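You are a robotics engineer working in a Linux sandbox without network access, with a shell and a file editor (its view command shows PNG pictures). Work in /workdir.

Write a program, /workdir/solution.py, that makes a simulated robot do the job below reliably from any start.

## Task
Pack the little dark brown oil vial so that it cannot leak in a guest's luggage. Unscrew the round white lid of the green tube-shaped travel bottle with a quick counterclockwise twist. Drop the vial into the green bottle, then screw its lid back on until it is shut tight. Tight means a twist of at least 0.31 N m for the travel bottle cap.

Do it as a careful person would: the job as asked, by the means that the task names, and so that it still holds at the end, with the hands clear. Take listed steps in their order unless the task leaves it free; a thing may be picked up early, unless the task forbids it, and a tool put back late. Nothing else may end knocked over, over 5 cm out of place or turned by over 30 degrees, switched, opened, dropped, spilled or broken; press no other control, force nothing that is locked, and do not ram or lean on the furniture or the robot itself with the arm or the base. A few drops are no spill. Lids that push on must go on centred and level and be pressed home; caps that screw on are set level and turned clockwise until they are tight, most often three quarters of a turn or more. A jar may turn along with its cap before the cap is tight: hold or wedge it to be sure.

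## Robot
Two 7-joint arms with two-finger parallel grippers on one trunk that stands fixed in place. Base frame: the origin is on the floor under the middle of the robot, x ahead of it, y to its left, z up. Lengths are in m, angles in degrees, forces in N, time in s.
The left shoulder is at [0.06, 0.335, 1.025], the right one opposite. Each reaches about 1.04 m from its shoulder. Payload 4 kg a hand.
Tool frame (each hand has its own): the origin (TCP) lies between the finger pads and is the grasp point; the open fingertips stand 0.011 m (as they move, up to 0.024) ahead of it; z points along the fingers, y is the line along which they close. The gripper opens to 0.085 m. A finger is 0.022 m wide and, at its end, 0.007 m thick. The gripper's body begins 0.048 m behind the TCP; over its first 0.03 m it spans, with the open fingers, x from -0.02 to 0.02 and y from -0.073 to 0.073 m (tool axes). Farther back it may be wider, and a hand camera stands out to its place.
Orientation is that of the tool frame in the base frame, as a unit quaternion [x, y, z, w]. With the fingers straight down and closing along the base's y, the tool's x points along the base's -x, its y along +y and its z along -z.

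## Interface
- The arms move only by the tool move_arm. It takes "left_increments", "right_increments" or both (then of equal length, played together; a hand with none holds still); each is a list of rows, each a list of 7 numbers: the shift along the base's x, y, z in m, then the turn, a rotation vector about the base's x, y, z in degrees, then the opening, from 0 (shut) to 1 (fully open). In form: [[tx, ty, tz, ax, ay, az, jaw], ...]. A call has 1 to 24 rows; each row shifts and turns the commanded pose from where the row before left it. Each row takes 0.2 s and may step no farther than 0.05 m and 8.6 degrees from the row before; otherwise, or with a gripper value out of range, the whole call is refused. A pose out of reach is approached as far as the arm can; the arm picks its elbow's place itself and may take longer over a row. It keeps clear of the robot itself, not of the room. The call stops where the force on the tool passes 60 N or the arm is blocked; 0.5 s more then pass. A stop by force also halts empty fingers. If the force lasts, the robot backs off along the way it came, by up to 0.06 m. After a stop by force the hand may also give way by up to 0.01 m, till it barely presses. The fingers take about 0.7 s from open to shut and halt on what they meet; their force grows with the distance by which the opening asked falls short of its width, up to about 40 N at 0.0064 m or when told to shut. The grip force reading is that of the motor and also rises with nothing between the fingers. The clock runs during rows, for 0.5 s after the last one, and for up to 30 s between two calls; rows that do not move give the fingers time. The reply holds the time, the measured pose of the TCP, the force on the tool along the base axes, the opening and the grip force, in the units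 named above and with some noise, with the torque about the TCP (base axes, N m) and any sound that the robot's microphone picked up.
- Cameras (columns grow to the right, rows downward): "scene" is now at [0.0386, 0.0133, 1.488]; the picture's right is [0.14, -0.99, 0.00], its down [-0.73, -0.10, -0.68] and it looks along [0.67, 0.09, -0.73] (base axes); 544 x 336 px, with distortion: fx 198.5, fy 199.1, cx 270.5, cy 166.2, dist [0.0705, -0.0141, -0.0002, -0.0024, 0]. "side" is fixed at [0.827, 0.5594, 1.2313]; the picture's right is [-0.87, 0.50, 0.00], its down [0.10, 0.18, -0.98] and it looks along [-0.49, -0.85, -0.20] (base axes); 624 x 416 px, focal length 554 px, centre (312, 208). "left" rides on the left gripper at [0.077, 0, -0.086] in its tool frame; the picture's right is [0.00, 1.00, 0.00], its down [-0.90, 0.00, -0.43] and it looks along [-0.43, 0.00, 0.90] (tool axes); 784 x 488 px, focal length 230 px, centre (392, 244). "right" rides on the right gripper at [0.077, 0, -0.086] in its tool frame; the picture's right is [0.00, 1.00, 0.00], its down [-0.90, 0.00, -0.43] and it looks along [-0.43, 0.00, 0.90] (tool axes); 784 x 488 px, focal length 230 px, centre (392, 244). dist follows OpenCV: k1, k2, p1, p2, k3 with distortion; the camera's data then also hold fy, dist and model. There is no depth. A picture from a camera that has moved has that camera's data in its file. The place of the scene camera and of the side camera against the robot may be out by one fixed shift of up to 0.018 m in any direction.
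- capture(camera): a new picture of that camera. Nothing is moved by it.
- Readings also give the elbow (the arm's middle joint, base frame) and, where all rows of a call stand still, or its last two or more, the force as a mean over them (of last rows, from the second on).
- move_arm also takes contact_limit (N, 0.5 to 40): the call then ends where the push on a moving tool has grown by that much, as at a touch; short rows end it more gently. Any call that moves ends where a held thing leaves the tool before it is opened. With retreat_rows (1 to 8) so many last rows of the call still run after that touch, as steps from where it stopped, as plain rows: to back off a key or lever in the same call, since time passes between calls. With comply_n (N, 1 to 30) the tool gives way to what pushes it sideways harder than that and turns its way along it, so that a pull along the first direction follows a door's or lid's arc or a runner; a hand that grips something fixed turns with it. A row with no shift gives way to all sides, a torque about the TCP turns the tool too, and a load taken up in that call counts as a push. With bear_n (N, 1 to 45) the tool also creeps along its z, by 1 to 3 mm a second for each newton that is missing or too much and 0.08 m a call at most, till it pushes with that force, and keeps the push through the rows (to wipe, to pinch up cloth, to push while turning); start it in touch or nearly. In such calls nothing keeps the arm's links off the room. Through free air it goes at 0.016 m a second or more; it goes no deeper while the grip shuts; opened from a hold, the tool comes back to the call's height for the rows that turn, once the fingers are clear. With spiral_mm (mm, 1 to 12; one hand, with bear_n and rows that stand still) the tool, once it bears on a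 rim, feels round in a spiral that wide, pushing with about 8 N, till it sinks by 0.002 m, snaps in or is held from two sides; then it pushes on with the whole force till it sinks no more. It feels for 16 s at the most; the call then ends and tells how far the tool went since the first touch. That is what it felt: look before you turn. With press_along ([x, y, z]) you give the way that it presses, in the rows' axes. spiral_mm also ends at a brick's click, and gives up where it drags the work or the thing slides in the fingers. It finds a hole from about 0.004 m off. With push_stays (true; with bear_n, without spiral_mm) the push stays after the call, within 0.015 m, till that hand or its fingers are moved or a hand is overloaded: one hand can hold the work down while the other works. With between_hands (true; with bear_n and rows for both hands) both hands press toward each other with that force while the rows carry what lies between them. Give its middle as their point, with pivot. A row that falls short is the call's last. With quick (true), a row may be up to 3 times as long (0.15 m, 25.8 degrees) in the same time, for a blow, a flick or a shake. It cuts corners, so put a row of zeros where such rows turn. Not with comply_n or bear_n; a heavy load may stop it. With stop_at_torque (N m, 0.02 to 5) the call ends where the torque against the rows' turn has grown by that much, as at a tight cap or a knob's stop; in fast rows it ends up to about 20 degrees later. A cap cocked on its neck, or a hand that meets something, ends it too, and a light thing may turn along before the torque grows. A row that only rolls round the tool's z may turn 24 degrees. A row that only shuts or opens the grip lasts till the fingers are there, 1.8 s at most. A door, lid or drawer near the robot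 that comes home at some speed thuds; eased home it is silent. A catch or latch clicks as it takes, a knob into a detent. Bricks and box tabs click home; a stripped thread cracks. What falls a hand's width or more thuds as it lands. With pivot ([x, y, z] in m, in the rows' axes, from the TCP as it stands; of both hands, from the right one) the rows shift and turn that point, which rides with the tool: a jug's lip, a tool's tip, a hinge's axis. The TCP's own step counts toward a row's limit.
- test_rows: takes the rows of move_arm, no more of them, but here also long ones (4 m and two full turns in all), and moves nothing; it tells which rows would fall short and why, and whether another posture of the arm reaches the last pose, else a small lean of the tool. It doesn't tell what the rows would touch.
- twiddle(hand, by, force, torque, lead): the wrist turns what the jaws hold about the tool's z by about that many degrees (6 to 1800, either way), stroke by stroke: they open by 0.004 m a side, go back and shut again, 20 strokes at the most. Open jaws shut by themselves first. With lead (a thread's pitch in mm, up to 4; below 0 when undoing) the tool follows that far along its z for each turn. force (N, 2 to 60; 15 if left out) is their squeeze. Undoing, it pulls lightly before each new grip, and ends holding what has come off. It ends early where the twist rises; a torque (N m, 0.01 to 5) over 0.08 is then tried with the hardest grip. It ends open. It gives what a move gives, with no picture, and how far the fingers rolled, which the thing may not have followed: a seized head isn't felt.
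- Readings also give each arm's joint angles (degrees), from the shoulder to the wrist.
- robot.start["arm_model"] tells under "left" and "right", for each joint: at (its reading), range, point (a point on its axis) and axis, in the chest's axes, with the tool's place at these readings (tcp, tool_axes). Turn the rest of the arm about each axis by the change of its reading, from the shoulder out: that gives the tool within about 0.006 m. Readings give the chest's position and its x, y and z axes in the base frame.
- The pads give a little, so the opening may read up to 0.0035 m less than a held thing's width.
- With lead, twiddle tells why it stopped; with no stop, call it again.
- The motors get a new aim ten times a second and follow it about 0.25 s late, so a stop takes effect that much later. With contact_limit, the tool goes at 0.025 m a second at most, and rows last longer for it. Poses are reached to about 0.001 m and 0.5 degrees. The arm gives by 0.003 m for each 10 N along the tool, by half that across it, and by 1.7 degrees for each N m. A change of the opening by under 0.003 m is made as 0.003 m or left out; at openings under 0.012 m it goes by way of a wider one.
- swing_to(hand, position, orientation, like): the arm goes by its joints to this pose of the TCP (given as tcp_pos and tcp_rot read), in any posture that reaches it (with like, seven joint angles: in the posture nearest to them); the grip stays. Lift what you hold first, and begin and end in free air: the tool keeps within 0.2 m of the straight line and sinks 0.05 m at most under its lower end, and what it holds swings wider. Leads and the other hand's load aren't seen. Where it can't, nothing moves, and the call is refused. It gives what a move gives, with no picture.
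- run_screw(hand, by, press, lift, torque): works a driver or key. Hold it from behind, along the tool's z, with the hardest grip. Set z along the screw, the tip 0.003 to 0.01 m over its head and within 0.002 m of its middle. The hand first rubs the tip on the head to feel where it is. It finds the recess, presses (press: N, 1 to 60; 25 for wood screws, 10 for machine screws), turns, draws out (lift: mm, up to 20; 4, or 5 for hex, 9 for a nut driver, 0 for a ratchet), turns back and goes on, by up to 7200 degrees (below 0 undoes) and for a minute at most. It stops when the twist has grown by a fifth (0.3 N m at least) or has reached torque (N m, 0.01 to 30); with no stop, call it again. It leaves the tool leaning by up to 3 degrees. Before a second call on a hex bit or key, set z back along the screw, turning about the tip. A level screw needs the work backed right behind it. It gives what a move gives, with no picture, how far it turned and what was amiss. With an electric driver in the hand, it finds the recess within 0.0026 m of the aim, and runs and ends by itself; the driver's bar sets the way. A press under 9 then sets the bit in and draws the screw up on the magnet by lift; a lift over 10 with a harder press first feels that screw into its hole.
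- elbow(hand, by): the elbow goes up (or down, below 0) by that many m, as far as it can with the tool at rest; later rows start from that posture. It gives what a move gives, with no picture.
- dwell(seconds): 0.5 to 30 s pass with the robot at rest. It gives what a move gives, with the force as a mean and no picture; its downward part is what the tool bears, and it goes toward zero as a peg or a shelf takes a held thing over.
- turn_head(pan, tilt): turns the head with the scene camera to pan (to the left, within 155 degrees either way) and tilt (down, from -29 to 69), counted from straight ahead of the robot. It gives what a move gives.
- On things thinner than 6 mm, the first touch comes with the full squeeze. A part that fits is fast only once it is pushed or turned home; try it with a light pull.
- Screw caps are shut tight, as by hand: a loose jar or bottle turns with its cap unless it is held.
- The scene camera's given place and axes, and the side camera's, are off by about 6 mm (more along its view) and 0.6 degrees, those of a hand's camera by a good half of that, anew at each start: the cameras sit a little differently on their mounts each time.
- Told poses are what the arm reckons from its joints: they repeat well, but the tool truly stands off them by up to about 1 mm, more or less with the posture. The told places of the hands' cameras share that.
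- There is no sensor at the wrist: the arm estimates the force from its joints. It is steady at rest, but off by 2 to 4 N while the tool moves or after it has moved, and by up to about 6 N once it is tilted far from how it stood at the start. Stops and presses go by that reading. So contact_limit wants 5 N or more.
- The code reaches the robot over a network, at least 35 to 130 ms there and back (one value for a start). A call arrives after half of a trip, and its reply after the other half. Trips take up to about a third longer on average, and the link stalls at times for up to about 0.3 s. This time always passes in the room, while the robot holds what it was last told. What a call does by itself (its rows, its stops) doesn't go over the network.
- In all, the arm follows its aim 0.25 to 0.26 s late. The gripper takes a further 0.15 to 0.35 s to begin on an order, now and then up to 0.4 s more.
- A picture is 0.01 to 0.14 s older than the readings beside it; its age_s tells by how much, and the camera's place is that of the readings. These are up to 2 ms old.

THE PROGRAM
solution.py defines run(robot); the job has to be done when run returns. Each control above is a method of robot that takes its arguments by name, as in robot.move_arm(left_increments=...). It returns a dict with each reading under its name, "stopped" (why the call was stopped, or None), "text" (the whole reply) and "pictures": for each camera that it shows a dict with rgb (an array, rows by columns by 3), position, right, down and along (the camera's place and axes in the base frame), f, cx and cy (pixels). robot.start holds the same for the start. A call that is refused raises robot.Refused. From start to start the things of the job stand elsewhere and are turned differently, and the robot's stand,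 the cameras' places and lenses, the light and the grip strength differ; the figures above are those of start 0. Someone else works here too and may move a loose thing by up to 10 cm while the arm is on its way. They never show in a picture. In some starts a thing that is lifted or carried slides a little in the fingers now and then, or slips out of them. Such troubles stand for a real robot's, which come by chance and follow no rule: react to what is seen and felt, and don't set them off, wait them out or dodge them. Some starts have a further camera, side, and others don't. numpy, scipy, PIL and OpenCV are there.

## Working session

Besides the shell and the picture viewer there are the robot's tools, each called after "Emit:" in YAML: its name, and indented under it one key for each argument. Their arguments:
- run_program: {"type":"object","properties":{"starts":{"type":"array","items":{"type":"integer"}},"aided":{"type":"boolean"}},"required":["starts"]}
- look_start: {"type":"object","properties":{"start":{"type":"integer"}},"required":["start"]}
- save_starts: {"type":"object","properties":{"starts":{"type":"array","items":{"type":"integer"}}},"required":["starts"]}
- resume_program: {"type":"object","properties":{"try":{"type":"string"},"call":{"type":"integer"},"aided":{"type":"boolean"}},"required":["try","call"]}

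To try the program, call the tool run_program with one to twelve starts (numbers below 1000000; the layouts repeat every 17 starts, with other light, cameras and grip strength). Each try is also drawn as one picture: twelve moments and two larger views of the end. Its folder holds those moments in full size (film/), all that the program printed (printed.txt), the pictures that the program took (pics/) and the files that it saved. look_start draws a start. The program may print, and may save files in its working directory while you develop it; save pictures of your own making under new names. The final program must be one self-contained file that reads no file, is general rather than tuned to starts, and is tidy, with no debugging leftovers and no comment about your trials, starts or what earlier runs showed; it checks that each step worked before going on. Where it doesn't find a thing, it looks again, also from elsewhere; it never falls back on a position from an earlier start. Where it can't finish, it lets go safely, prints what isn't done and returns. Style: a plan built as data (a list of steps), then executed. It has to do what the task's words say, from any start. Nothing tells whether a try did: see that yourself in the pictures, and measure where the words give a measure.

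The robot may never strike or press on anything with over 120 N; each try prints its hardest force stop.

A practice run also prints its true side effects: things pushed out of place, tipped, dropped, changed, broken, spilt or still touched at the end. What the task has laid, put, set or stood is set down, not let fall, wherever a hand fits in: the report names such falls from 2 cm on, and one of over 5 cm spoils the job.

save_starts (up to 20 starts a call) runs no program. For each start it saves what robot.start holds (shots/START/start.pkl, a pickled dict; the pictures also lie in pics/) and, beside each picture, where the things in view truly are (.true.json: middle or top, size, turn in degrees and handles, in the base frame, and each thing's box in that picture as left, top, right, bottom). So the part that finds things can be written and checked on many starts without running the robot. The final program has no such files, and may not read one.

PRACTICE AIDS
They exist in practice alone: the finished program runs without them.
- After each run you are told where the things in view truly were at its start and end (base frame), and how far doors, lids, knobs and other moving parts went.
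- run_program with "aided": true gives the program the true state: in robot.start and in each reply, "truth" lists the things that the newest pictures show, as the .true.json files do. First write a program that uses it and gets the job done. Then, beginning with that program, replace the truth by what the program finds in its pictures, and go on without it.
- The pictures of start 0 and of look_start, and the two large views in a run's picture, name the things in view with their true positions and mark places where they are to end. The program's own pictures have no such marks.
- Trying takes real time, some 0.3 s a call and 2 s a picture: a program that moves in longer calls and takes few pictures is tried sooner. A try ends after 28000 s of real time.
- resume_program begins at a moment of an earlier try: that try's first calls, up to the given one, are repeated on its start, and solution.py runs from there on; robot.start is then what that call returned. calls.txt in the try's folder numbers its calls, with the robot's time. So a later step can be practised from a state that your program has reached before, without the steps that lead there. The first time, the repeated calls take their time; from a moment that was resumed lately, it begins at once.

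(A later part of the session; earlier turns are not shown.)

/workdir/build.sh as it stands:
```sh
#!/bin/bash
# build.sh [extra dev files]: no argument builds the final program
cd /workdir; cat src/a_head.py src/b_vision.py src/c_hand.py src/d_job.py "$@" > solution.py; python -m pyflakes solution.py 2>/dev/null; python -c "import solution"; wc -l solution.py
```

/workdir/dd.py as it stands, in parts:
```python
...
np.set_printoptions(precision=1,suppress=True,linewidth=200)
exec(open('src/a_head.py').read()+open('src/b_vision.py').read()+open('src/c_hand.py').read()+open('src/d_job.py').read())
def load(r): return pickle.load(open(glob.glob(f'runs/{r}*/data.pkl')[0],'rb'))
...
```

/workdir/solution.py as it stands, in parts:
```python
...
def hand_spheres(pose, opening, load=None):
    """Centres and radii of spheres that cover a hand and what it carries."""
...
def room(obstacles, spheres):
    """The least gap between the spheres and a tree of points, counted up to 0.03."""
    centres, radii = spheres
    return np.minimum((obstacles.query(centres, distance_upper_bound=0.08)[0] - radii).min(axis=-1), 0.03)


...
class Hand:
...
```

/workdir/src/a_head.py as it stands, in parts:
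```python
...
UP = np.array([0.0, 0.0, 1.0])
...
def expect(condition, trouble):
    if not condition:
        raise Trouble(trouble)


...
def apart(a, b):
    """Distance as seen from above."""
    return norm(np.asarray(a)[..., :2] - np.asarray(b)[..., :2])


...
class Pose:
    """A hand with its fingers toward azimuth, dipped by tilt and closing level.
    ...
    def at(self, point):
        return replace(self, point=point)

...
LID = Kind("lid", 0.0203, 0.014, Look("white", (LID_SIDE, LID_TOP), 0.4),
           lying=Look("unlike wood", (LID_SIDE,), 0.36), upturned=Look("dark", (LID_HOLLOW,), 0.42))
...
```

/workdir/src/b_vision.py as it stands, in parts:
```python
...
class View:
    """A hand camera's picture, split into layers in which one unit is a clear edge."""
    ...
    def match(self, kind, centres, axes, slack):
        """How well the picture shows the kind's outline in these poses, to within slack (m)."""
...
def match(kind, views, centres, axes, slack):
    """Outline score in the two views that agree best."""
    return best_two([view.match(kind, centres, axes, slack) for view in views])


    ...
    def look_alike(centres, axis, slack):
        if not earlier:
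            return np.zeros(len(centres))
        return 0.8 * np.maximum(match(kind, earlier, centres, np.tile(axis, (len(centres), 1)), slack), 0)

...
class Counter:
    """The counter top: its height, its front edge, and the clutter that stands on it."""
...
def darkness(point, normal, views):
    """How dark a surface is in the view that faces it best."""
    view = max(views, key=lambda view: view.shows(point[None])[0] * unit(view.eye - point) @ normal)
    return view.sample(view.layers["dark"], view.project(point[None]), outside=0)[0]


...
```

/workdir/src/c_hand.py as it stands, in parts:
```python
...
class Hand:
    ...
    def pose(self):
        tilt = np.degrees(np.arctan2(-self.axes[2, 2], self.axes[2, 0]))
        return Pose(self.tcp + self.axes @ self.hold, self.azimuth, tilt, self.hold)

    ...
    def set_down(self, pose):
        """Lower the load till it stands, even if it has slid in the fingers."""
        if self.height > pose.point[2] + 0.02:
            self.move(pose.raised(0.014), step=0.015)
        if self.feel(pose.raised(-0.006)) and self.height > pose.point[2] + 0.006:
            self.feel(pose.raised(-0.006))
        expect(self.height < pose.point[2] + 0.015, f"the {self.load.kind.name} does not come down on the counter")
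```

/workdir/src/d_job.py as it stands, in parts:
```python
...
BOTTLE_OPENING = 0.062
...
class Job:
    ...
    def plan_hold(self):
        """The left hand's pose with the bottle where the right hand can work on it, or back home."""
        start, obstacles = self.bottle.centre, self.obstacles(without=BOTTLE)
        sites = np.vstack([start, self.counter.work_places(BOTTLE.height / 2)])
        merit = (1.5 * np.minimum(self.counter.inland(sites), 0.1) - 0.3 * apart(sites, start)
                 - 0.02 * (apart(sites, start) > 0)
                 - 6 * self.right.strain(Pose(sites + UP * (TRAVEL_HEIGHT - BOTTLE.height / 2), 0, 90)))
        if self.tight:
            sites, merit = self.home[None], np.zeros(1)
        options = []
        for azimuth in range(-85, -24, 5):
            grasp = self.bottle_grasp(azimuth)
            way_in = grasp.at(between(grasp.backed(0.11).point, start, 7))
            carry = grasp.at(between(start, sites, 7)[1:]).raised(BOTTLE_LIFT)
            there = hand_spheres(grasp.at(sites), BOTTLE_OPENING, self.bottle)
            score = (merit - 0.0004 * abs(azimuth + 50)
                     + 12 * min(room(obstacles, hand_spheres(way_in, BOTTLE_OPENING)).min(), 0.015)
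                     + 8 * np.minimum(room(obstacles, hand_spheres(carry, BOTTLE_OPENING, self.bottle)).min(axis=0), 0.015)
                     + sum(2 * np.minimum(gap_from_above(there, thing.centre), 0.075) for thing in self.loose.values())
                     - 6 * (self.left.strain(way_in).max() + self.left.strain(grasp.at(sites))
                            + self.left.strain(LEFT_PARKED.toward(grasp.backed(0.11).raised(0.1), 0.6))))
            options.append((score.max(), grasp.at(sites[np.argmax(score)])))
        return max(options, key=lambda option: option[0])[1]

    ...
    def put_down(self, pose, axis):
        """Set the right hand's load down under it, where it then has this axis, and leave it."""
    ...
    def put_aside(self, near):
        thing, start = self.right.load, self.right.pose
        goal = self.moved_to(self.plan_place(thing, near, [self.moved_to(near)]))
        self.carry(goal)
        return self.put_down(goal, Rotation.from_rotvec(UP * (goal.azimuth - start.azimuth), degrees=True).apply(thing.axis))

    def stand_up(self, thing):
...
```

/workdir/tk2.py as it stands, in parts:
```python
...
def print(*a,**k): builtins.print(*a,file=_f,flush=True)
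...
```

```bash
cd /workdir; cat src/b_vision.py; cat src/z_dev.py
```

```text
# ---------------------------------------------------------------- vision

# Edges of a finger pad's dark face: start, end and a step outward (tool axes, y from the face).
PAD_EDGES = [((0.009, 0.002, 0.011), (0.009, 0.006, 0.011), (0, 0, 0.001)),
             ((0.007, 0.0005, 0.011), (-0.008, 0.0005, 0.011), (0, -0.001, 0)),
             ((-0.011, 0.0005, 0.006), (-0.011, 0.0005, -0.019), (0, -0.001, 0)),
             ((0.011, 0.0015, 0.006), (0.011, 0.0015, -0.019), (0, 0.001, 0))]

LEVEL = np.diag([0.004, 0.004, 0.0])
FREE = np.diag([0.004, 0.004, 0.003])


class View:
    """A hand camera's picture, split into layers in which one unit is a clear edge."""

    def __init__(self, picture, tcp, axes, opening, mount_error):
        self.picture, self.tcp, self.axes, self.opening = picture, tcp, axes, opening
        self.eye = np.array(picture["position"]) + axes @ mount_error
        self.camera = np.array([picture["right"], picture["down"], picture["along"]])
        self.focal, self.middle = picture["f"], np.array([picture["cx"], picture["cy"]])
        self.rgb = cv2.GaussianBlur(picture["rgb"].astype(np.float32), (0, 0), 0.7)
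        red, green, blue = np.moveaxis(self.rgb, -1, 0)
        tint = 24 * (green - np.maximum(0.7 * red + 0.3 * blue, blue)) / (green + 30)
        self.layers = {"green": 1.5 * np.maximum(tint - 0.3, 0),
                       "white": (blue - 0.25 * red) / 25,
                       "dark": -(red + green) / 90,
                       "unlike wood": (blue - 0.7 * green - 0.3 * red) / 16}
        self.hidden = self.hand_mask()

    def project(self, points):
        local = (points - self.eye) @ self.camera.T
        return self.middle + self.focal * local[..., :2] / np.maximum(local[..., 2:], 1e-3)

    def hand_mask(self):
        """Pixels that show the camera's own gripper."""
        mask = np.zeros(self.rgb.shape[:2], np.uint8)
        inner = self.opening / 2
        tip = finger_reach(self.opening)
        boxes = [((-0.02, 0.02), (-0.05, 0.05), (-0.09, -0.05))]
        for side in (-1, 1):
            boxes += [((-0.011, 0.011), (side * inner, side * (inner + 0.011)), (tip - 0.04, tip)),
                      ((-0.014, 0.02), (side * inner, side * (inner + 0.04)), (-0.075, tip - 0.037))]
        for box in boxes:
            corners = self.project(self.tcp + np.array(list(product(*box))) @ self.axes.T)
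            cv2.fillConvexPoly(mask, cv2.convexHull(corners.round().astype(np.int32)), 1)
        return mask

    def sample(self, image, pixels, outside=np.nan):
        return map_coordinates(image, [pixels[..., 1], pixels[..., 0]], order=1, cval=outside)

    def shows(self, points):
        return self.sample(self.hidden, self.project(points), outside=1) == 0

    def edge(self, layer, pixels, outward):
        """How clearly the layer falls off across these pixels, from -1 to 1; 0 outside the picture."""
        image = self.layers[layer]
        step = self.sample(image, pixels - outward) - self.sample(image, pixels + outward)
        return np.nan_to_num(step / (np.abs(step) + 1))

    def outline(self, shape, centres, axes):
        """Pixels round the silhouettes of a shape in many poses: (pose, point, 2)."""
        (low, low_radius), (high, high_radius) = shape[0], shape[-1]
        to_eye = self.eye - centres
        above = np.sum(to_eye * axes, axis=1, keepdims=True)
        across = to_eye - above * axes
        flank = np.arccos(np.minimum(low_radius / (norm(across)[:, None] + 1e-9), 1))
        arc = np.linspace(0, 1, 11)
        rungs = np.linspace(low, high, 2 + int((high - low) / 0.008))[1:-1]
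        widths = np.interp(rungs, *zip(*shape))
        round_top, round_bottom = 2 * np.pi * (above > high), 2 * np.pi * (above < low)
        angle = np.hstack([flank + arc * (round_top - 2 * flank), -flank + 0 * rungs,
                           -flank + arc * (2 * flank - round_bottom), flank + 0 * rungs])
        height = np.r_[high + 0 * arc, rungs[::-1], low + 0 * arc, rungs][:, None]
        radius = np.r_[high_radius + 0 * arc, widths[::-1], low_radius + 0 * arc, widths][:, None]
        front = unit(across)[:, None]
        spoke = np.cos(angle)[..., None] * front + np.sin(angle)[..., None] * np.cross(axes[:, None], front)
        return self.project(centres[:, None] + height * axes[:, None] + radius * spoke)

    def without(self, things, margin):
        """The same view with the pixels of these things disregarded."""
        view = copy(self)
        view.hidden = self.hidden.copy()
        for thing in things:
            half, radius = thing.kind.height / 2 + margin, thing.kind.radius + margin
            pixels = self.outline(((-half, radius), (half, radius)), thing.centre[None], thing.axis[None])[0]
            cv2.fillConvexPoly(view.hidden, cv2.convexHull(np.clip(pixels, -5000, 5000).astype(np.int32)), 1)
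        return view

    def match(self, kind, centres, axes, slack):
        """How well the picture shows the kind's outline in these poses, to within slack (m)."""
        gap = np.maximum(1.2, self.focal * slack / norm(centres - self.eye))[:, None, None]
        look, total, length = kind.look(axes[0]), 0, 0
        for shape in look.shapes:
            pixels = self.outline(shape, centres, axes)
            chord = np.roll(pixels, -1, axis=1) - np.roll(pixels, 1, axis=1)
            outward = unit(chord[..., ::-1] * [1, -1])
            outward *= np.sign(np.sum(outward * (pixels - pixels.mean(1, keepdims=True)), axis=(1, 2), keepdims=True))
            in_sight = self.sample(self.hidden, pixels - gap * outward, outside=1) == 0
            total = total + np.sum(self.edge(look.layer, pixels, gap * outward) * in_sight * norm(chord), axis=1)
            length = length + np.sum(norm(chord), axis=1)
        return total / length

    def stands_out(self, kind, centres, axis):
        """A quick, rough sign of the kind at these places: how much they differ from what is round them."""
        layer, spokes = self.layers[kind.look(axis).layer], np.array([heading(a) for a in range(0, 360, 60)])
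        inner, outer = (self.sample(layer, self.project(centres[:, None] + radius * spokes)).mean(axis=1)
                        for radius in (0.6 * kind.radius, kind.radius + 0.015))
        return np.nan_to_num(inner - outer)

    def bare_top(self, on_top):
        """Mask of the pixels that show the bare counter, of whose top these points are a sample."""
        red, green, blue = np.moveaxis(self.rgb, -1, 0)
        warmth, hue = (red - blue) / (red + 1), (green - blue) / np.maximum(red - blue, 1)
        pixels = self.project(on_top[self.shows(on_top)])
        usual_green, usual_warmth, usual_hue = (np.median(self.sample(image, pixels)) for image in (green, warmth, hue))
        bare = (green > 0.68 * usual_green) & (warmth > 0.35 * usual_warmth) & (hue > min(usual_hue, 0.6) - 0.2) & (hue < 1.1)
        return cv2.erode((bare & (self.hidden == 0)).astype(np.uint8), np.ones((3, 3)))


def by_score(sighting):
    return sighting.score


def best_two(scores):
    return np.sort(scores, axis=0)[-2:].mean(axis=0)


def match(kind, views, centres, axes, slack):
    """Outline score in the two views that agree best."""
    return best_two([view.match(kind, centres, axes, slack) for view in views])


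def maximise(score, spread, rounds=10):
    """Cross-entropy search about zero; score(samples, scale) rates many samples at once."""
    random = np.random.default_rng(0)
    best = np.zeros(len(spread))
    for scale in 0.65 ** np.arange(rounds):
        samples = best + random.normal(size=(150, len(spread))) * spread * scale
        best = samples[np.argsort(score(samples, scale))[-6:]].mean(axis=0)
    return best


def fit(kind, views, centre, axis=UP, shifts=LEVEL, turn=0 * UP):
    """Refine a pose by about the three shifts and the turn (a rotation vector) given."""
    def poses(samples):
        return centre + samples[:, :3] @ shifts, Rotation.from_rotvec(samples[:, 3:] * turn, degrees=True).apply(axis)

    def score(samples, scale):
        return match(kind, views, *poses(samples), min(np.abs(shifts).max() * scale, 0.005))

    centres, axes = poses(maximise(score, np.ones(4))[None])
    return Thing(kind, centres[0], axes[0], float(match(kind, views, centres, axes, 0.002)[0]))


def search(kind, views, places, axes=(UP,), earlier=()):
    """The best sighting of a thing whose middle is near one of these places and whose axis is near one of these.

    What earlier views showed there already is some look-alike, and is discounted.
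    """
    def look_alike(centres, axis, slack):
        if not earlier:
            return np.zeros(len(centres))
        return 0.8 * np.maximum(match(kind, earlier, centres, np.tile(axis, (len(centres), 1)), slack), 0)

    places = places[np.argsort(best_two([view.stands_out(kind, places, axes[0]) for view in views]))[-1500:]]
    scores = np.array([match(kind, views, places, np.tile(axis, (len(places), 1)), 0.005) - look_alike(places, axis, 0.005)
                       for axis in axes])
    sightings = []
    for _ in range(3):
        turn, place = np.unravel_index(np.argmax(scores), scores.shape)
        found = fit(kind, views, places[place], axes[turn], turn=10 * UP)
        sightings.append(replace(found, score=found.score - look_alike(found.centre[None], found.axis, 0.002)[0]))
        scores[:, apart(places, places[place]) < 0.02] = -1
    return max(sightings, key=by_score)


def mount_error(views):
    """How far the camera truly sits from its told place (tool axes), judged by the wide open finger pads."""
    def score(errors, scale):
        total = 0
        for view, side, (start, end, out) in product(views, (-1, 1), PAD_EDGES):
            points = (np.linspace(start, end, 8) + [0, view.opening / 2, 0]) * [1, side, 1]
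            pixels, beside = (view.project(view.tcp + (points + shift - errors[:, None]) @ view.axes.T)
                              for shift in (0, np.multiply(out, [1, side, 1])))
            outward = unit((pixels[:, -1:] - pixels[:, :1])[..., ::-1] * [1, -1])
            outward *= np.sign(np.sum(outward * (beside - pixels), axis=(1, 2), keepdims=True))
            total = total + view.edge("dark", pixels, outward * max(1.2, 8 * scale)).mean(axis=1)
        return total

    return maximise(score, np.full(3, 0.004), rounds=12)


class Counter:
    """The counter top: its height, its front edge, and the clutter that stands on it."""

    def __init__(self, views, top):
        self.views, self.top = views, top
        self.xs, self.ys = np.arange(0.3, 0.95, 0.005), np.arange(-0.65, 0.55, 0.005)
        self.cells = np.stack(np.meshgrid(self.xs, self.ys, 0.0, indexing="ij"), -1)[:, :, 0]
        middle = self.cells[apart(self.cells, (0.68, 0.0)) < 0.16] + top * UP
        self.bare = [view.bare_top(middle) for view in views]
        ahead = np.abs(self.ys) < 0.25
        step = np.cumsum(self.empty(self.cells[:, ahead] + top * UP), axis=0)
        step = step[20:] - 2 * step[10:-10] + step[:-20]
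        self.slope, self.front = theilslopes(self.xs[10 + np.argmax(step, axis=0)], self.ys[ahead])[:2]
        self.clutter = None

    def empty(self, points):
        """Whether most of the views that have these points in sight see the bare top through them."""
        bare = sum(view.shows(points) * view.sample(mask, view.project(points), outside=0)
                   for view, mask in zip(self.views, self.bare))
        return 2 * bare >= sum(view.shows(points).astype(int) for view in self.views)

    def map_clutter(self, things):
        """Collect points all over whatever stands on the top besides these things."""
        self.views = [view.without(things, 0.008) for view in self.views]
        levels = self.cells + (self.top + np.arange(0, 0.13, 0.01))[:, None, None, None] * UP
        filled = np.cumprod(~self.empty(levels), axis=0).astype(bool)
        feet = filled[0] & (self.inland(self.cells) > 0.02)
        for thing in things:
            feet &= apart(self.cells, thing.centre) > 0.045
        self.clutter = levels[filled & binary_opening(feet, np.ones((3, 3)))]

    def inland(self, points):
        """How far behind the front edge these points lie."""
        return points[..., 0] - self.front - self.slope * points[..., 1]

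    def places(self, height, near=None):
        """Places at a height over the top: all of them, or those close to a point."""
        chosen = self.inland(self.cells) > -0.005 if near is None else apart(self.cells, near) < 0.03
        return self.cells[chosen] + (self.top + height) * UP

    def work_places(self, height):
        """Places to choose from for putting something down."""
        cells = self.cells[::2, ::4]
        return cells[(self.inland(cells) > 0.045) & (cells[..., 0] < 0.72) & (np.abs(cells[..., 1] + 0.17) < 0.33)] \
            + (self.top + height) * UP

    def sightings(self, kind, views):
        """The best sighting of a thing in each of its postures; till the clutter is known, a lying one is doubted."""
        earlier, trust = ((), 0.55) if self.clutter is None else (self.views, 0.95)
        lying = search(kind, views, self.places(kind.radius), [heading(a) for a in range(0, 360, 20)], earlier)
        standing = [search(kind, views, self.places(kind.height / 2), [axis], earlier)
                    for axis in ((UP, -UP) if kind.upturned else (UP,))]
        return [*standing, replace(lying, score=trust * lying.score)]

    def find(self, kind, views):
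        found = max(self.sightings(kind, views), key=by_score)
        if kind is LID and found.lying:
            ends = found.axis, -found.axis
            found = replace(found, axis=min(ends, key=lambda end: darkness(found.centre + end * LID.height / 2, end, views)))
        return found

    def find_loose(self, kinds, views, bottle):
        """Find things beside the bottle, the clearest first, so that none is taken for another."""
        found = {}
        while len(found) < len(kinds):
            rest = [view.without([bottle, *found.values()], 0.004) for view in views]
            clearest = max((self.find(kind, rest) for kind in kinds if kind not in found), key=by_score)
            found[clearest.kind] = clearest
        return found

    def find_bottle(self, views):
        """The bottle, and the sighting of a lid on it; it is taken to stand unless it clearly lies."""
        standing, lying = self.sightings(BOTTLE, views)
        lid = lid_of(standing, views)
        if lying.score < standing.score * (1.25 + lid.seen * lid.score):
            return standing, lid
        either_way = lying, fit(BOTTLE, views, lying.centre, -lying.axis)
        return max(((bottle, lid_of(bottle, views)) for bottle in either_way), key=lambda pair: pair[1].score)


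def darkness(point, normal, views):
    """How dark a surface is in the view that faces it best."""
    view = max(views, key=lambda view: view.shows(point[None])[0] * unit(view.eye - point) @ normal)
    return view.sample(view.layers["dark"], view.project(point[None]), outside=0)[0]


def lid_of(bottle, views):
    return fit(LID, views, bottle.centre + bottle.axis * (LID_OVER_MIDDLE + 0.002), bottle.axis, FREE)


def vial_inside(bottle, views):
    return fit(VIAL, views, bottle.centre - bottle.axis * VIAL_UNDER_MIDDLE, bottle.axis, 0.7 * LEVEL)




# ================================================================ development only
import pickle as _pk, builtins as _bi, traceback as _tb
_log=open('log.txt','w'); _DATA=[]; _T={}; _S={'step':'','n':0}
def _L(*a): _bi.print(*a,file=_log,flush=True)
def _r(v,k=1000): return np.round(np.asarray(v)*k,1).tolist()
def _truth(o):
    for t in o.get('truth') or []:
        n=t['name']
        if 'vial' in n: _T['vial']=t
        elif n.startswith('travel') and (t['yaw']!=90 or t['tilt']>3): _T['lid' if 'cap' in n else 'bottle']=t
class _Spy:
    def __init__(s,r): s.r=r; s.start=r.start; s.Refused=r.Refused
    def __getattr__(s,name):
        def call(**k):
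            _S['n']+=1
            for h in ('left','right'):
                if name=='move_arm' and h+'_increments' in k: k=_hook(s.r,h,k)
            o=getattr(s.r,name)(**k); _truth(o)
            if name=='move_arm':
                h='left' if 'left_increments' in k else 'right'; rows=np.array(k[h+'_increments']); opt={a:b for a,b in k.items() if 'increments' not in a}
                ex=[l[:110] for l in o['text'].split('\n') if ('reach' in l or 'sound' in l) and not o['stopped']]
                _L(f"  {_S['n']} t{o['t']:.0f} {h[0]} n{len(rows)} j{rows[-1,6]:.2f}",opt or '',_r(o[h+'_tcp_pos']),'F',o[h+'_ft_force'],'Tz',o[h+'_ft_torque'][2],'w',_r(o[h+'_opening']),'j7',o[h+'_joint angles'][6],(o['stopped'] or '')[:95],*ex)
            return o
        return call
def _hook(r,h,k): return k
_look=Hand.look
def _look2(self):
    v=_look(self); _DATA.append(dict(n=_S['n'],tag=_S['step'],cam=self.name,pic=v.picture,err=self.mount_error,W=dict(_T),now={k:x for k,x in self.readings.items() if k not in('pictures','text','truth','arm_model')})); return v
Hand.look=_look2
def _desc(t):
    s=f"{t.kind.name} {_r(t.centre)} ax{np.round(t.axis,1).tolist() if t.axis[2]<0.9 else ''} s{t.score:.2f}"
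    if t.kind.name in _T: s+=f" err{_r(t.centre-_T[t.kind.name]['centre'])} tilt{_T[t.kind.name]['tilt']}"
    return s
def _wrap(cls,name,show):
    f=getattr(cls,name)
    def g(self,*a,**k):
        try: o=f(self,*a,**k)
        except Trouble as e: _L(f' ! {name}: {e}'); raise
        _L(f' * {name} [pic {len(_DATA)-1}]',show(self,o)); return o
    setattr(cls,name,g)
_wrap(Job,'locate',lambda j,o:f"missing={o and o.name} lid_on={j.lid_on} vial_in={j.vial_in} "+' | '.join(_desc(t) for t in (j.bottle,*j.loose.values()) if t))
_wrap(Job,'sight_bottle',lambda j,o:_desc(j.bottle))
for _n in ('sight','sight_lid'): _wrap(Job,_n,lambda j,o:_desc(o))
for _n in ('plan_hold','plan_grasp'): _wrap(Job,_n,lambda j,o:f"{_r(o.point)} az{o.azimuth:.0f} t{o.tilt}")
_wrap(Job,'plan_place',lambda j,o:_r(o)); _wrap(Job,'lid_rise',lambda j,o:_r(o)); _wrap(Job,'adopt_height',lambda j,o:_r(j.counter.top))
_wrap(Job,'tighten',lambda j,o:f"screwed {j.screwed:.0f} "+str({k:(t['centre'],t['yaw'],t['tilt']) for k,t in _T.items()}))
def _step(s):
    def act(job):
        _S['step']=s.name; _S['job']=job; _L('==',s.name)
        try: s.act(job)
        except Trouble as e: _L(' !! TROUBLE',e); raise
    return replace(s,act=act)
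PLAN=[_step(s) for s in PLAN]
_run=run
def run(robot):
    try: _run(_Spy(robot))
    except Exception: _L(_tb.format_exc()); raise
    finally: _pk.dump(_DATA,open('data.pkl','wb'))
```

```bash
cd /workdir; ls runs/025_start89; grep -n "" runs/025_start89/log.txt | sed -n '/put the bottle back/,$p' | cut -c1-260 | head -50; cat runs/025_start89/printed.txt | tail
```

```text
calls.txt
data.pkl
film
film.png
log.txt
pics
printed.txt
solution.py
130:== put the bottle back
131:  131 t231 r n1 j0.78  [600.9, -32.1, 1001.5] F [-0.6, 0.4, 0.4] Tz -0.04 w 66.0 j7 -116.5 
132:  132 t232 r n4 j0.78  [600.5, -32.3, 1031.7] F [-0.7, 0.8, 0.0] Tz -0.11 w 66.0 j7 -116.7 
133:  133 t236 r n14 j0.78  [499.1, -329.7, 1150.3] F [0.3, 0.6, -1.1] Tz -0.19 w 66.0 j7 -86.7 
134:  134 t241 r n24 j1.00  [499.7, -330.1, 1149.4] F [0.7, 3.1, 1.1] Tz -0.01 w 85.1 j7 84.9 
135:  135 t244 r n8 j1.00  [500.2, -330.3, 1150.1] F [0.7, 0.9, -0.9] Tz 0.02 w 85.1 j7 150.7 
136:  136 t245 l n4 j0.00  [595.5, -26.3, 916.6] F [1.1, 1.3, -2.0] Tz -0.25 w 41.6 j7 12.7 
137:  137 t249 l n19 j0.00  [705.4, 173.4, 916.7] F [3.3, 0.6, 0.0] Tz -0.41 w 41.6 j7 -0.9 
138:  138 t251 l n8 j0.00 {'contact_limit': 7} [706.0, 174.5, 916.9] F [2.0, 2.5, -2.3] Tz -0.38 w 41.6 j7 -0.9 stopped in row 4 (left hand): the force on the tool changed by as much as was asked; the comman
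139:  139 t252 l n8 j0.00 {'contact_limit': 7} [705.7, 173.6, 916.8] F [0.4, -1.5, -0.9] Tz 0.23 w 41.6 j7 -0.8 stopped in row 3 (left hand): the force on the tool changed by as much as was asked; the comman
140: !! TROUBLE the bottle does not come down on the counter
141:== find bottle, lid and vial
142:  140 t253 l n6 j0.00 {'contact_limit': 7} [705.6, 173.3, 916.8] F [2.2, 1.7, -2.0] Tz -0.26 w 41.6 j7 -0.4 stopped in row 4 (left hand): the force on the tool changed by as much as was asked; the comman
143:  141 t254 l n1 j0.73  [705.6, 173.3, 916.7] F [3.2, 0.0, -2.3] Tz -0.11 w 62.1 j7 -0.8 
144:  142 t256 l n6 j0.73  [638.0, 212.3, 933.7] F [2.3, -0.7, -2.8] Tz -0.02 w 62.1 j7 2.1 
145:  143 t258 l n5 j0.73  [638.0, 211.9, 1033.4] F [2.6, 1.2, -1.2] Tz -0.28 w 62.1 j7 -10.4 
146:  144 t261 l n11 j1.00  [419.6, 360.5, 1060.2] F [2.6, -0.1, -2.2] Tz -0.23 w 85.1 j7 -38.8 
147:  147 t264 r n11 j1.00  [499.7, -79.9, 1128.8] F [-0.2, 1.1, -0.1] Tz -0.07 w 85.1 j7 132.8 
148: * locate [pic 32] missing=None lid_on=True vial_in=True bottle [709.6, 165.6, 908.0] ax s0.39 err[-0.4, -2.4, -0.0] tilt0
149:== put the bottle back
150:  149 t270 r n11 j1.00  [499.7, -330.2, 1150.8] F [0.9, 1.2, -1.2] Tz -0.08 w 85.1 j7 150.7 
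151:== check the result
152:  152 t273 r n11 j1.00  [500.2, -79.3, 1129.0] F [-0.7, -0.2, 0.5] Tz -0.06 w 85.1 j7 132.6 
153: * locate [pic 35] missing=None lid_on=True vial_in=True bottle [709.2, 165.7, 908.0] ax s0.38 err[-0.8, -2.3, -0.0] tilt0
scrambled: bottle [0.711 0.17 ] vial [ 0.603 -0.146]
Could not put the bottle back: the bottle does not come down on the counter.
Done: the vial is in the bottle and the lid is tight.
```

```bash
cd /workdir; sed -n '160,175p' runs/025_start89/calls.txt | cut -c1-400; ls runs/025_start89/film runs/025_start89/pics | head -70; grep -n "" runs/025_start89/log.txt | sed -n '1,60p' | cut -c1-200
```

```text
runs/025_start89/film:
00_0s.png
01_24s.png
02_43s.png
03_60s.png
04_78s.png
05_104s.png
06_117s.png
07_138s.png
08_165s.png
09_198s.png
10_236s.png
11_273s.png

runs/025_start89/pics:
000_left.json
000_left.png
000_right.json
000_right.png
000_scene.json
000_scene.png
000_side.json
000_side.png
004_right.json
004_right.png
007_right.json
007_right.png
008_left.json
008_left.png
010_left.json
010_left.png
012_right.json
012_right.png
015_right.json
015_right.png
019_right.json
019_right.png
021_right.json
021_right.png
041_left.json
041_left.png
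043_left.json
043_left.png
061_right.json
061_right.png
063_right.json
063_right.png
064_left.json
064_left.png
067_left.json
067_left.png
068_right.json
068_right.png
070_right.json
070_right.png
074_left.json
074_left.png
076_left.json
076_left.png
086_left.json
086_left.png
094_right.json
094_right.png
095_left.json
095_left.png
112_right.json
112_right.png
115_right.json
115_right.png
124_left.json
1:  4 t16 r n11 j1.00  [500.1, -80.2, 1128.3] F [-0.4, 0.9, -1.0] Tz -0.05 w 85.1 j7 141.1 
2:  7 t20 r n11 j1.00  [499.5, -330.2, 1151.7] F [0.4, 0.5, -0.3] Tz 0.05 w 85.1 j7 155.0 
3:  9 t20 r n1 j1.00  [501.1, -329.5, 1149.2] F [0.0, 1.3, 0.4] Tz 0.04 w 85.1 j7 154.9 
4:  11 t24 r n11 j1.00  [499.3, -79.6, 1130.7] F [-0.9, -0.4, -0.9] Tz -0.02 w 85.1 j7 140.3 
5: * locate [pic 5] missing=None lid_on=True vial_in=False bottle [587.1, 226.3, 908.5] ax s0.38 err[1.1, -1.7, 0.5] tilt0 | vial [635.5, -40.3, 891.0] ax s0.62 err[1.5, -1.3, 0.0] tilt0
6: * plan_hold [pic 5] [711.0, 170.3, 908.5] az-50 t12
7:#### SCRAMBLE bottle [711.0, 170.3, 908.5] vial [603.2, -146.1, 891.0]
8:  13 t32 r n21 j0.49  [604.0, -57.2, 1010.5] F [-1.8, -1.2, -1.9] Tz 0.04 w 42.3 j7 13.0 
9:  14 t33 r n1 j0.49  [604.7, -56.1, 1007.1] F [-1.9, -0.4, -0.9] Tz 0.03 w 42.3 j7 11.7 
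10: * sight [pic 6] vial [632.7, -39.0, 891.0] ax s0.60 err[-1.3, -0.0, 0.0] tilt0
11:  16 t36 r n11 j0.49 {'contact_limit': 14} [612.2, -49.4, 956.7] F [-0.6, -0.6, -0.4] Tz 0.12 w 42.3 j7 13.7 
12: * sight [pic 7] vial [632.9, -39.2, 891.0] ax s0.61 err[-1.1, -0.2, 0.0] tilt0
13:  18 t38 r n6 j0.49 {'contact_limit': 14} [624.8, -43.9, 934.2] F [-0.6, -0.7, -0.9] Tz 0.04 w 42.3 j7 15.4 
14:  19 t39 r n1 j0.00  [624.7, -43.9, 934.2] F [-0.8, -0.3, -0.8] Tz 0.03 w 17.7 j7 15.4 
15:  20 t40 r n2 j0.00  [624.5, -44.4, 954.1] F [-0.8, -1.8, -2.0] Tz 0.02 w 17.7 j7 14.4 
16:  21 t43 r n8 j0.00  [593.9, -149.1, 955.0] F [-1.1, -1.3, -2.2] Tz -0.1 w 17.7 j7 16.1 
17:  22 t43 r n1 j0.00  [593.4, -149.0, 948.2] F [-1.9, -1.1, -2.1] Tz 0.08 w 17.7 j7 16.5 
18:  23 t46 r n7 j0.00 {'contact_limit': 7} [594.1, -149.9, 934.3] F [-0.8, -0.8, -0.5] Tz -0.01 w 17.7 j7 17.5 stopped in row 7 (right hand): the force on the tool changed by as much as was asked; th
19:  24 t47 r n1 j0.49  [594.1, -149.9, 934.3] F [-0.2, -0.4, -0.9] Tz 0.0 w 42.1 j7 17.5 
20:  25 t48 r n5 j0.49  [575.1, -156.2, 971.7] F [-1.2, -0.5, -1.4] Tz -0.03 w 42.1 j7 14.0 
21:  26 t50 r n1 j0.65  [575.3, -156.3, 971.5] F [-1.3, -0.6, -1.6] Tz -0.03 w 55.2 j7 13.9 
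22:  27 t52 r n4 j0.65  [574.7, -156.3, 1009.8] F [-1.9, -0.1, -1.4] Tz -0.11 w 55.2 j7 11.5 
23:  28 t54 r n10 j0.65  [499.4, -330.7, 1149.3] F [-0.3, 1.1, 0.9] Tz 0.07 w 55.2 j7 26.1 
24:  29 t58 r n18 j1.00  [499.9, -330.4, 1149.6] F [0.0, 1.5, -0.9] Tz -0.02 w 85.1 j7 155.6 
25:  30 t60 l n5 j0.73  [515.1, 311.9, 1024.5] F [2.6, 1.3, -1.3] Tz -0.45 w 62.3 j7 -21.4 
26:  31 t62 l n4 j0.73  [514.0, 313.4, 925.1] F [1.7, 3.4, -3.0] Tz -0.33 w 62.3 j7 -3.6 
27: * sight_bottle [pic 8] bottle [583.7, 232.1, 908.5] ax s0.38 err[-2.3, 4.1, 0.5] tilt0
28:  33 t63 l n4 j0.73  [549.6, 273.2, 912.6] F [3.5, 0.8, -2.0] Tz -0.5 w 62.3 j7 -4.1 
29: * sight_bottle [pic 9] bottle [586.2, 230.1, 908.5] ax s0.38 err[0.2, 2.1, 0.5] tilt0
30:  35 t65 l n4 j0.73  [582.9, 233.9, 901.8] F [2.0, -1.2, -3.2] Tz -0.09 w 62.3 j7 -2.6 
31:  36 t67 l n1 j0.00  [582.9, 234.1, 901.8] F [2.5, -0.8, -3.5] Tz -0.16 w 41.6 j7 -2.5 
32:  37 t68 l n4 j0.00  [582.9, 234.2, 915.9] F [0.7, 1.9, -3.4] Tz -0.24 w 41.6 j7 -4.4 
33:  38 t71 l n12 j0.00  [708.7, 173.4, 915.5] F [1.3, 2.9, -1.1] Tz -0.39 w 41.6 j7 -17.9 
34:  39 t73 l n7 j0.00 {'contact_limit': 7} [708.0, 174.8, 901.7] F [1.2, 1.3, 4.5] Tz -0.21 w 41.6 j7 -16.3 
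35:  40 t75 l n1 j0.73  [708.1, 174.8, 901.7] F [1.5, 0.6, -2.5] Tz -0.2 w 62.1 j7 -16.3 
36:  41 t76 l n1 j0.73  [708.1, 174.9, 901.7] F [1.5, 0.5, -2.4] Tz -0.2 w 62.1 j7 -16.3 
37:  42 t78 l n6 j0.73  [656.7, 235.0, 913.0] F [3.5, 1.8, -1.0] Tz -0.64 w 62.1 j7 -15.1 
38:  43 t78 l n1 j0.73  [658.4, 234.8, 917.0] F [0.7, 0.6, -3.3] Tz -0.19 w 62.1 j7 -15.9 
39:  44 t80 l n5 j0.73  [657.5, 234.4, 1017.3] F [1.4, -0.6, -2.1] Tz -0.1 w 62.1 j7 -29.6 
40:  45 t83 l n11 j1.00  [420.0, 359.6, 1060.4] F [2.5, 0.6, -2.5] Tz -0.31 w 85.1 j7 -38.3 
41:== calibrate the hand cameras
42:  49 t87 r n11 j1.00  [500.0, -80.0, 1129.8] F [-0.7, -0.8, -0.5] Tz 0.0 w 85.1 j7 141.7 
43:== find bottle, lid and vial
44:  52 t90 r n11 j1.00  [499.9, -330.3, 1150.2] F [0.5, 1.6, -0.2] Tz -0.2 w 85.1 j7 155.2 
45:  55 t94 r n11 j1.00  [499.8, -78.5, 1129.9] F [-0.2, 0.0, -1.3] Tz 0.0 w 85.1 j7 140.5 
46: * locate [pic 15] missing=None lid_on=True vial_in=False bottle [712.6, 166.7, 908.5] ax s0.44 err[1.6, -2.3, 0.5] tilt0 | vial [605.1, -149.3, 891.0] ax s0.62 err[2.1, -2.3, 0.0] tilt0
47: * plan_hold [pic 15] [600.0, -30.0, 908.5] az-30 t12
48:== hold the bottle
49: * plan_hold [pic 15] [600.0, -30.0, 908.5] az-30 t12
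50:  57 t104 l n10 j0.73  [615.1, 222.6, 1025.1] F [1.8, 0.6, -4.0] Tz -0.04 w 62.1 j7 -8.4 
51:  58 t106 l n5 j0.73  [614.8, 223.4, 924.6] F [2.6, 0.5, -1.6] Tz -0.04 w 62.1 j7 4.7 
52: * sight_bottle [pic 16] bottle [708.1, 171.6, 908.5] ax s0.44 err[-2.9, 2.6, 0.5] tilt0
53:  60 t107 l n4 j0.73  [662.1, 198.1, 912.7] F [3.3, -0.5, -1.6] Tz -0.07 w 62.1 j7 3.1 
54: * sight_bottle [pic 17] bottle [710.4, 170.4, 908.5] ax s0.44 err[-0.6, 1.4, 0.5] tilt0
55:  62 t109 l n4 j0.73  [705.5, 173.2, 901.1] F [2.8, -0.5, -1.4] Tz 0.04 w 62.1 j7 -0.2 
56:  63 t111 l n1 j0.00  [706.1, 173.2, 902.0] F [2.6, 0.8, -1.2] Tz -0.13 w 41.6 j7 -0.3 
57:  64 t112 l n4 j0.00  [705.9, 173.3, 915.9] F [2.3, 0.4, -2.7] Tz -0.09 w 41.6 j7 -1.1 
58:  65 t117 l n20 j0.00  [595.4, -26.3, 915.4] F [2.0, 0.6, -4.7] Tz -0.14 w 41.6 j7 13.5 
59:  66 t119 l n7 j0.00 {'contact_limit': 7} [595.5, -27.6, 902.5] F [2.7, -1.0, -2.9] Tz 0.07 w 41.6 j7 13.1 stopped in row 7 (left hand): the force on the tool changed by as much as was asked; the c
60:  67 t120 l n1 j0.73  [595.5, -27.6, 902.4] F [2.6, -1.1, -3.5] Tz 0.08 w 62.3 j7 13.1 
```

View /workdir/runs/025_start89/film.png

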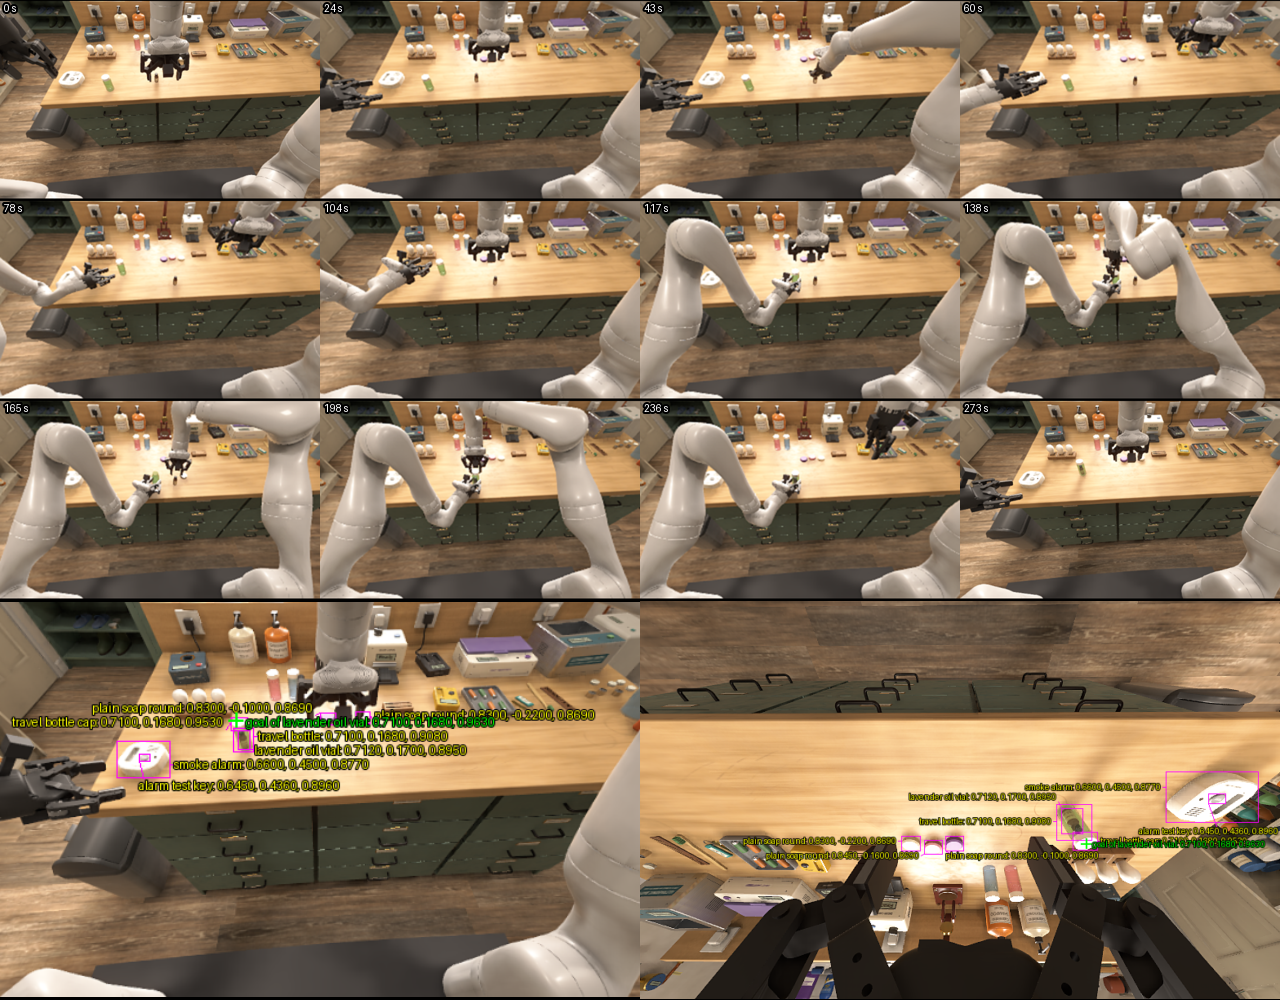

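```bash
cd /workdir; cp -r src src_bak3; python - <<'E'
import re
p='src/c_hand.py'; s=open(p).read()
s=s.replace('''        expect(self.height < pose.point[2] + 0.015, f"the {self.load.kind.name} does not come down on the counter")
''','''        slide = max(0.015, self.load.half_height / 2)
        expect(self.height < pose.point[2] + slide, f"the {self.load.kind.name} does not come down on the counter")
''')
open(p,'w').write(s)
E
awk 'length>120{print FILENAME":"FNR": "length": "$0}' src/a_head.py src/b_vision.py src/c_hand.py src/d_job.py; python -m pyflakes --version; python -m pycodestyle --version; python -m flake8 --version
```

```text
src/a_head.py:98: 121:         return Pose(self.point + share * (goal.point - self.point), self.azimuth + share * (goal.azimuth - self.azimuth),
src/b_vision.py:116: 126:         bare = (green > 0.68 * usual_green) & (warmth > 0.35 * usual_warmth) & (hue > min(usual_hue, 0.6) - 0.2) & (hue < 1.1)
src/b_vision.py:166: 123:     scores = np.array([match(kind, views, places, np.tile(axis, (len(places), 1)), 0.005) - look_alike(places, axis, 0.005)
src/b_vision.py:251: 125:             found = replace(found, axis=min(ends, key=lambda end: darkness(found.centre + end * LID.height / 2, end, views)))
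src/d_job.py:138: 124:         expect(found.seen and apart(found.centre, thing.centre) < 0.015, f"the {thing.kind.name} is no longer where it was")
src/d_job.py:178: 123:                      + 8 * np.minimum(room(obstacles, hand_spheres(carry, BOTTLE_OPENING, self.bottle)).min(axis=0), 0.015)
src/d_job.py:335: 125:         return self.put_down(goal, Rotation.from_rotvec(UP * (goal.azimuth - start.azimuth), degrees=True).apply(thing.axis))
python3.13: No module named pyflakes
python3.13: No module named pycodestyle
python3.13: No module named flake8
```

```bash
cd /workdir; python - <<'E'
def sub(p,a,b):
    s=open(p).read(); assert s.count(a)==1,(p,a,s.count(a)); open(p,'w').write(s.replace(a,b))
sub('src/a_head.py','''        return Pose(self.point + share * (goal.point - self.point), self.azimuth + share * (goal.azimuth - self.azimuth),
                    self.tilt + share * (goal.tilt - self.tilt), goal.hold)
''','''        ends = (self.point, goal.point), (self.azimuth, goal.azimuth), (self.tilt, goal.tilt)
        return Pose(*(start + share * (end - start) for start, end in ends), goal.hold)
''')
sub('src/b_vision.py','''        bare = (green > 0.68 * usual_green) & (warmth > 0.35 * usual_warmth) & (hue > min(usual_hue, 0.6) - 0.2) & (hue < 1.1)
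''','''        bare = ((green > 0.68 * usual_green) & (warmth > 0.35 * usual_warmth)
                & (hue > min(usual_hue, 0.6) - 0.2) & (hue < 1.1))
''')
sub('src/b_vision.py','''    scores = np.array([match(kind, views, places, np.tile(axis, (len(places), 1)), 0.005) - look_alike(places, axis, 0.005)
                       for axis in axes])
''','''    scores = np.array([match(kind, views, places, np.tile(axis, (len(places), 1)), 0.005)
                       - look_alike(places, axis, 0.005) for axis in axes])
''')
sub('src/b_vision.py','''            ends = found.axis, -found.axis
            found = replace(found, axis=min(ends, key=lambda end: darkness(found.centre + end * LID.height / 2, end, views)))
''','''            ends = found.axis, -found.axis
            top = min(ends, key=lambda end: darkness(found.centre + end * LID.height / 2, end, views))
            found = replace(found, axis=top)
''')
sub('src/d_job.py','''        expect(found.seen and apart(found.centre, thing.centre) < 0.015, f"the {thing.kind.name} is no longer where it was")
''','''        expect(found.seen and apart(found.centre, thing.centre) < 0.015,
               f"the {thing.kind.name} is no longer where it was")
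''')
sub('src/d_job.py','''            there = hand_spheres(grasp.at(sites), BOTTLE_OPENING, self.bottle)
            score = (merit - 0.0004 * abs(azimuth + 50)
                     + 12 * min(room(obstacles, hand_spheres(way_in, BOTTLE_OPENING)).min(), 0.015)
                     + 8 * np.minimum(room(obstacles, hand_spheres(carry, BOTTLE_OPENING, self.bottle)).min(axis=0), 0.015)
''','''            carrying, there = (hand_spheres(pose, BOTTLE_OPENING, self.bottle) for pose in (carry, grasp.at(sites)))
            score = (merit - 0.0004 * abs(azimuth + 50)
                     + 12 * min(room(obstacles, hand_spheres(way_in, BOTTLE_OPENING)).min(), 0.015)
                     + 8 * np.minimum(room(obstacles, carrying).min(axis=0), 0.015)
''')
sub('src/d_job.py','''        return self.put_down(goal, Rotation.from_rotvec(UP * (goal.azimuth - start.azimuth), degrees=True).apply(thing.axis))
''','''        turn = Rotation.from_rotvec(UP * (goal.azimuth - start.azimuth), degrees=True)
        return self.put_down(goal, turn.apply(thing.axis))
''')
E
./build.sh; awk 'length>120' solution.py
cat > unused.py <<'E'
import ast,collections,re
src=open('solution.py').read(); t=ast.parse(src)
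words=collections.Counter(re.findall(r'[A-Za-z_]\w*',src))
defs=set()
for n in ast.walk(t):
    if isinstance(n,(ast.FunctionDef,ast.ClassDef)): defs.add(n.name)
    elif isinstance(n,ast.Name) and isinstance(n.ctx,ast.Store): defs.add(n.id)
    elif isinstance(n,ast.Attribute) and isinstance(n.ctx,ast.Store): defs.add(n.attr)
    elif isinstance(n,ast.alias): defs.add(n.asname or n.name)
    elif isinstance(n,ast.arg): defs.add(n.arg)
loads=collections.Counter()
for n in ast.walk(t):
    if isinstance(n,ast.Name) and isinstance(n.ctx,ast.Load): loads[n.id]+=1
    if isinstance(n,ast.Attribute) and isinstance(n.ctx,ast.Load): loads[n.attr]+=1
print('never loaded:',[d for d in defs if not loads[d]])
for f in ast.walk(t):
    if isinstance(f,ast.FunctionDef):
        st={n.id for n in ast.walk(f) if isinstance(n,ast.Name) and isinstance(n.ctx,ast.Store)}|{a.arg for a in f.args.args}
        ld={n.id for n in ast.walk(f) if isinstance(n,ast.Name) and isinstance(n.ctx,ast.Load)}
        if st-ld-{'_','self'}: print(f.name,st-ld)
E
python unused.py; grep -n "\.picture\b\|self.rgb" solution.py
```

```text
1211 solution.py
never loaded: ['__init__', '_', 'run']
198:        self.picture, self.tcp, self.axes, self.opening = picture, tcp, axes, opening
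202:        self.rgb = cv2.GaussianBlur(picture["rgb"].astype(np.float32), (0, 0), 0.7)
203:        red, green, blue = np.moveaxis(self.rgb, -1, 0)
217:        mask = np.zeros(self.rgb.shape[:2], np.uint8)
293:        red, green, blue = np.moveaxis(self.rgb, -1, 0)
```

```bash
cd /workdir; python - <<'E'
def sub(p,a,b):
    s=open(p).read(); assert s.count(a)==1,(p,a,s.count(a)); open(p,'w').write(s.replace(a,b))
sub('src/b_vision.py',"self.picture, self.tcp, self.axes, self.opening = picture, tcp, axes, opening","self.tcp, self.axes, self.opening = tcp, axes, opening")
sub('src/z_dev.py',"_look=Hand.look\n","_vi=View.__init__\ndef _vi2(s,picture,*a): s.picture=picture; _vi(s,picture,*a)\nView.__init__=_vi2\n_look=Hand.look\n")
E
./build.sh; tail -5 solution.py; grep -c "development" solution.py
```

```text
1211 solution.py
        job.park()
    except (Trouble, robot.Refused) as trouble:
        print(f"Could not withdraw the hands: {trouble}.")
    goals = {"vial in the bottle": job.vial_in, "lid screwed back tight": job.tight, "final check": job.finished}
    print("Not done:", ", ".join(goal for goal, met in goals.items() if not met) + ".")
0
```

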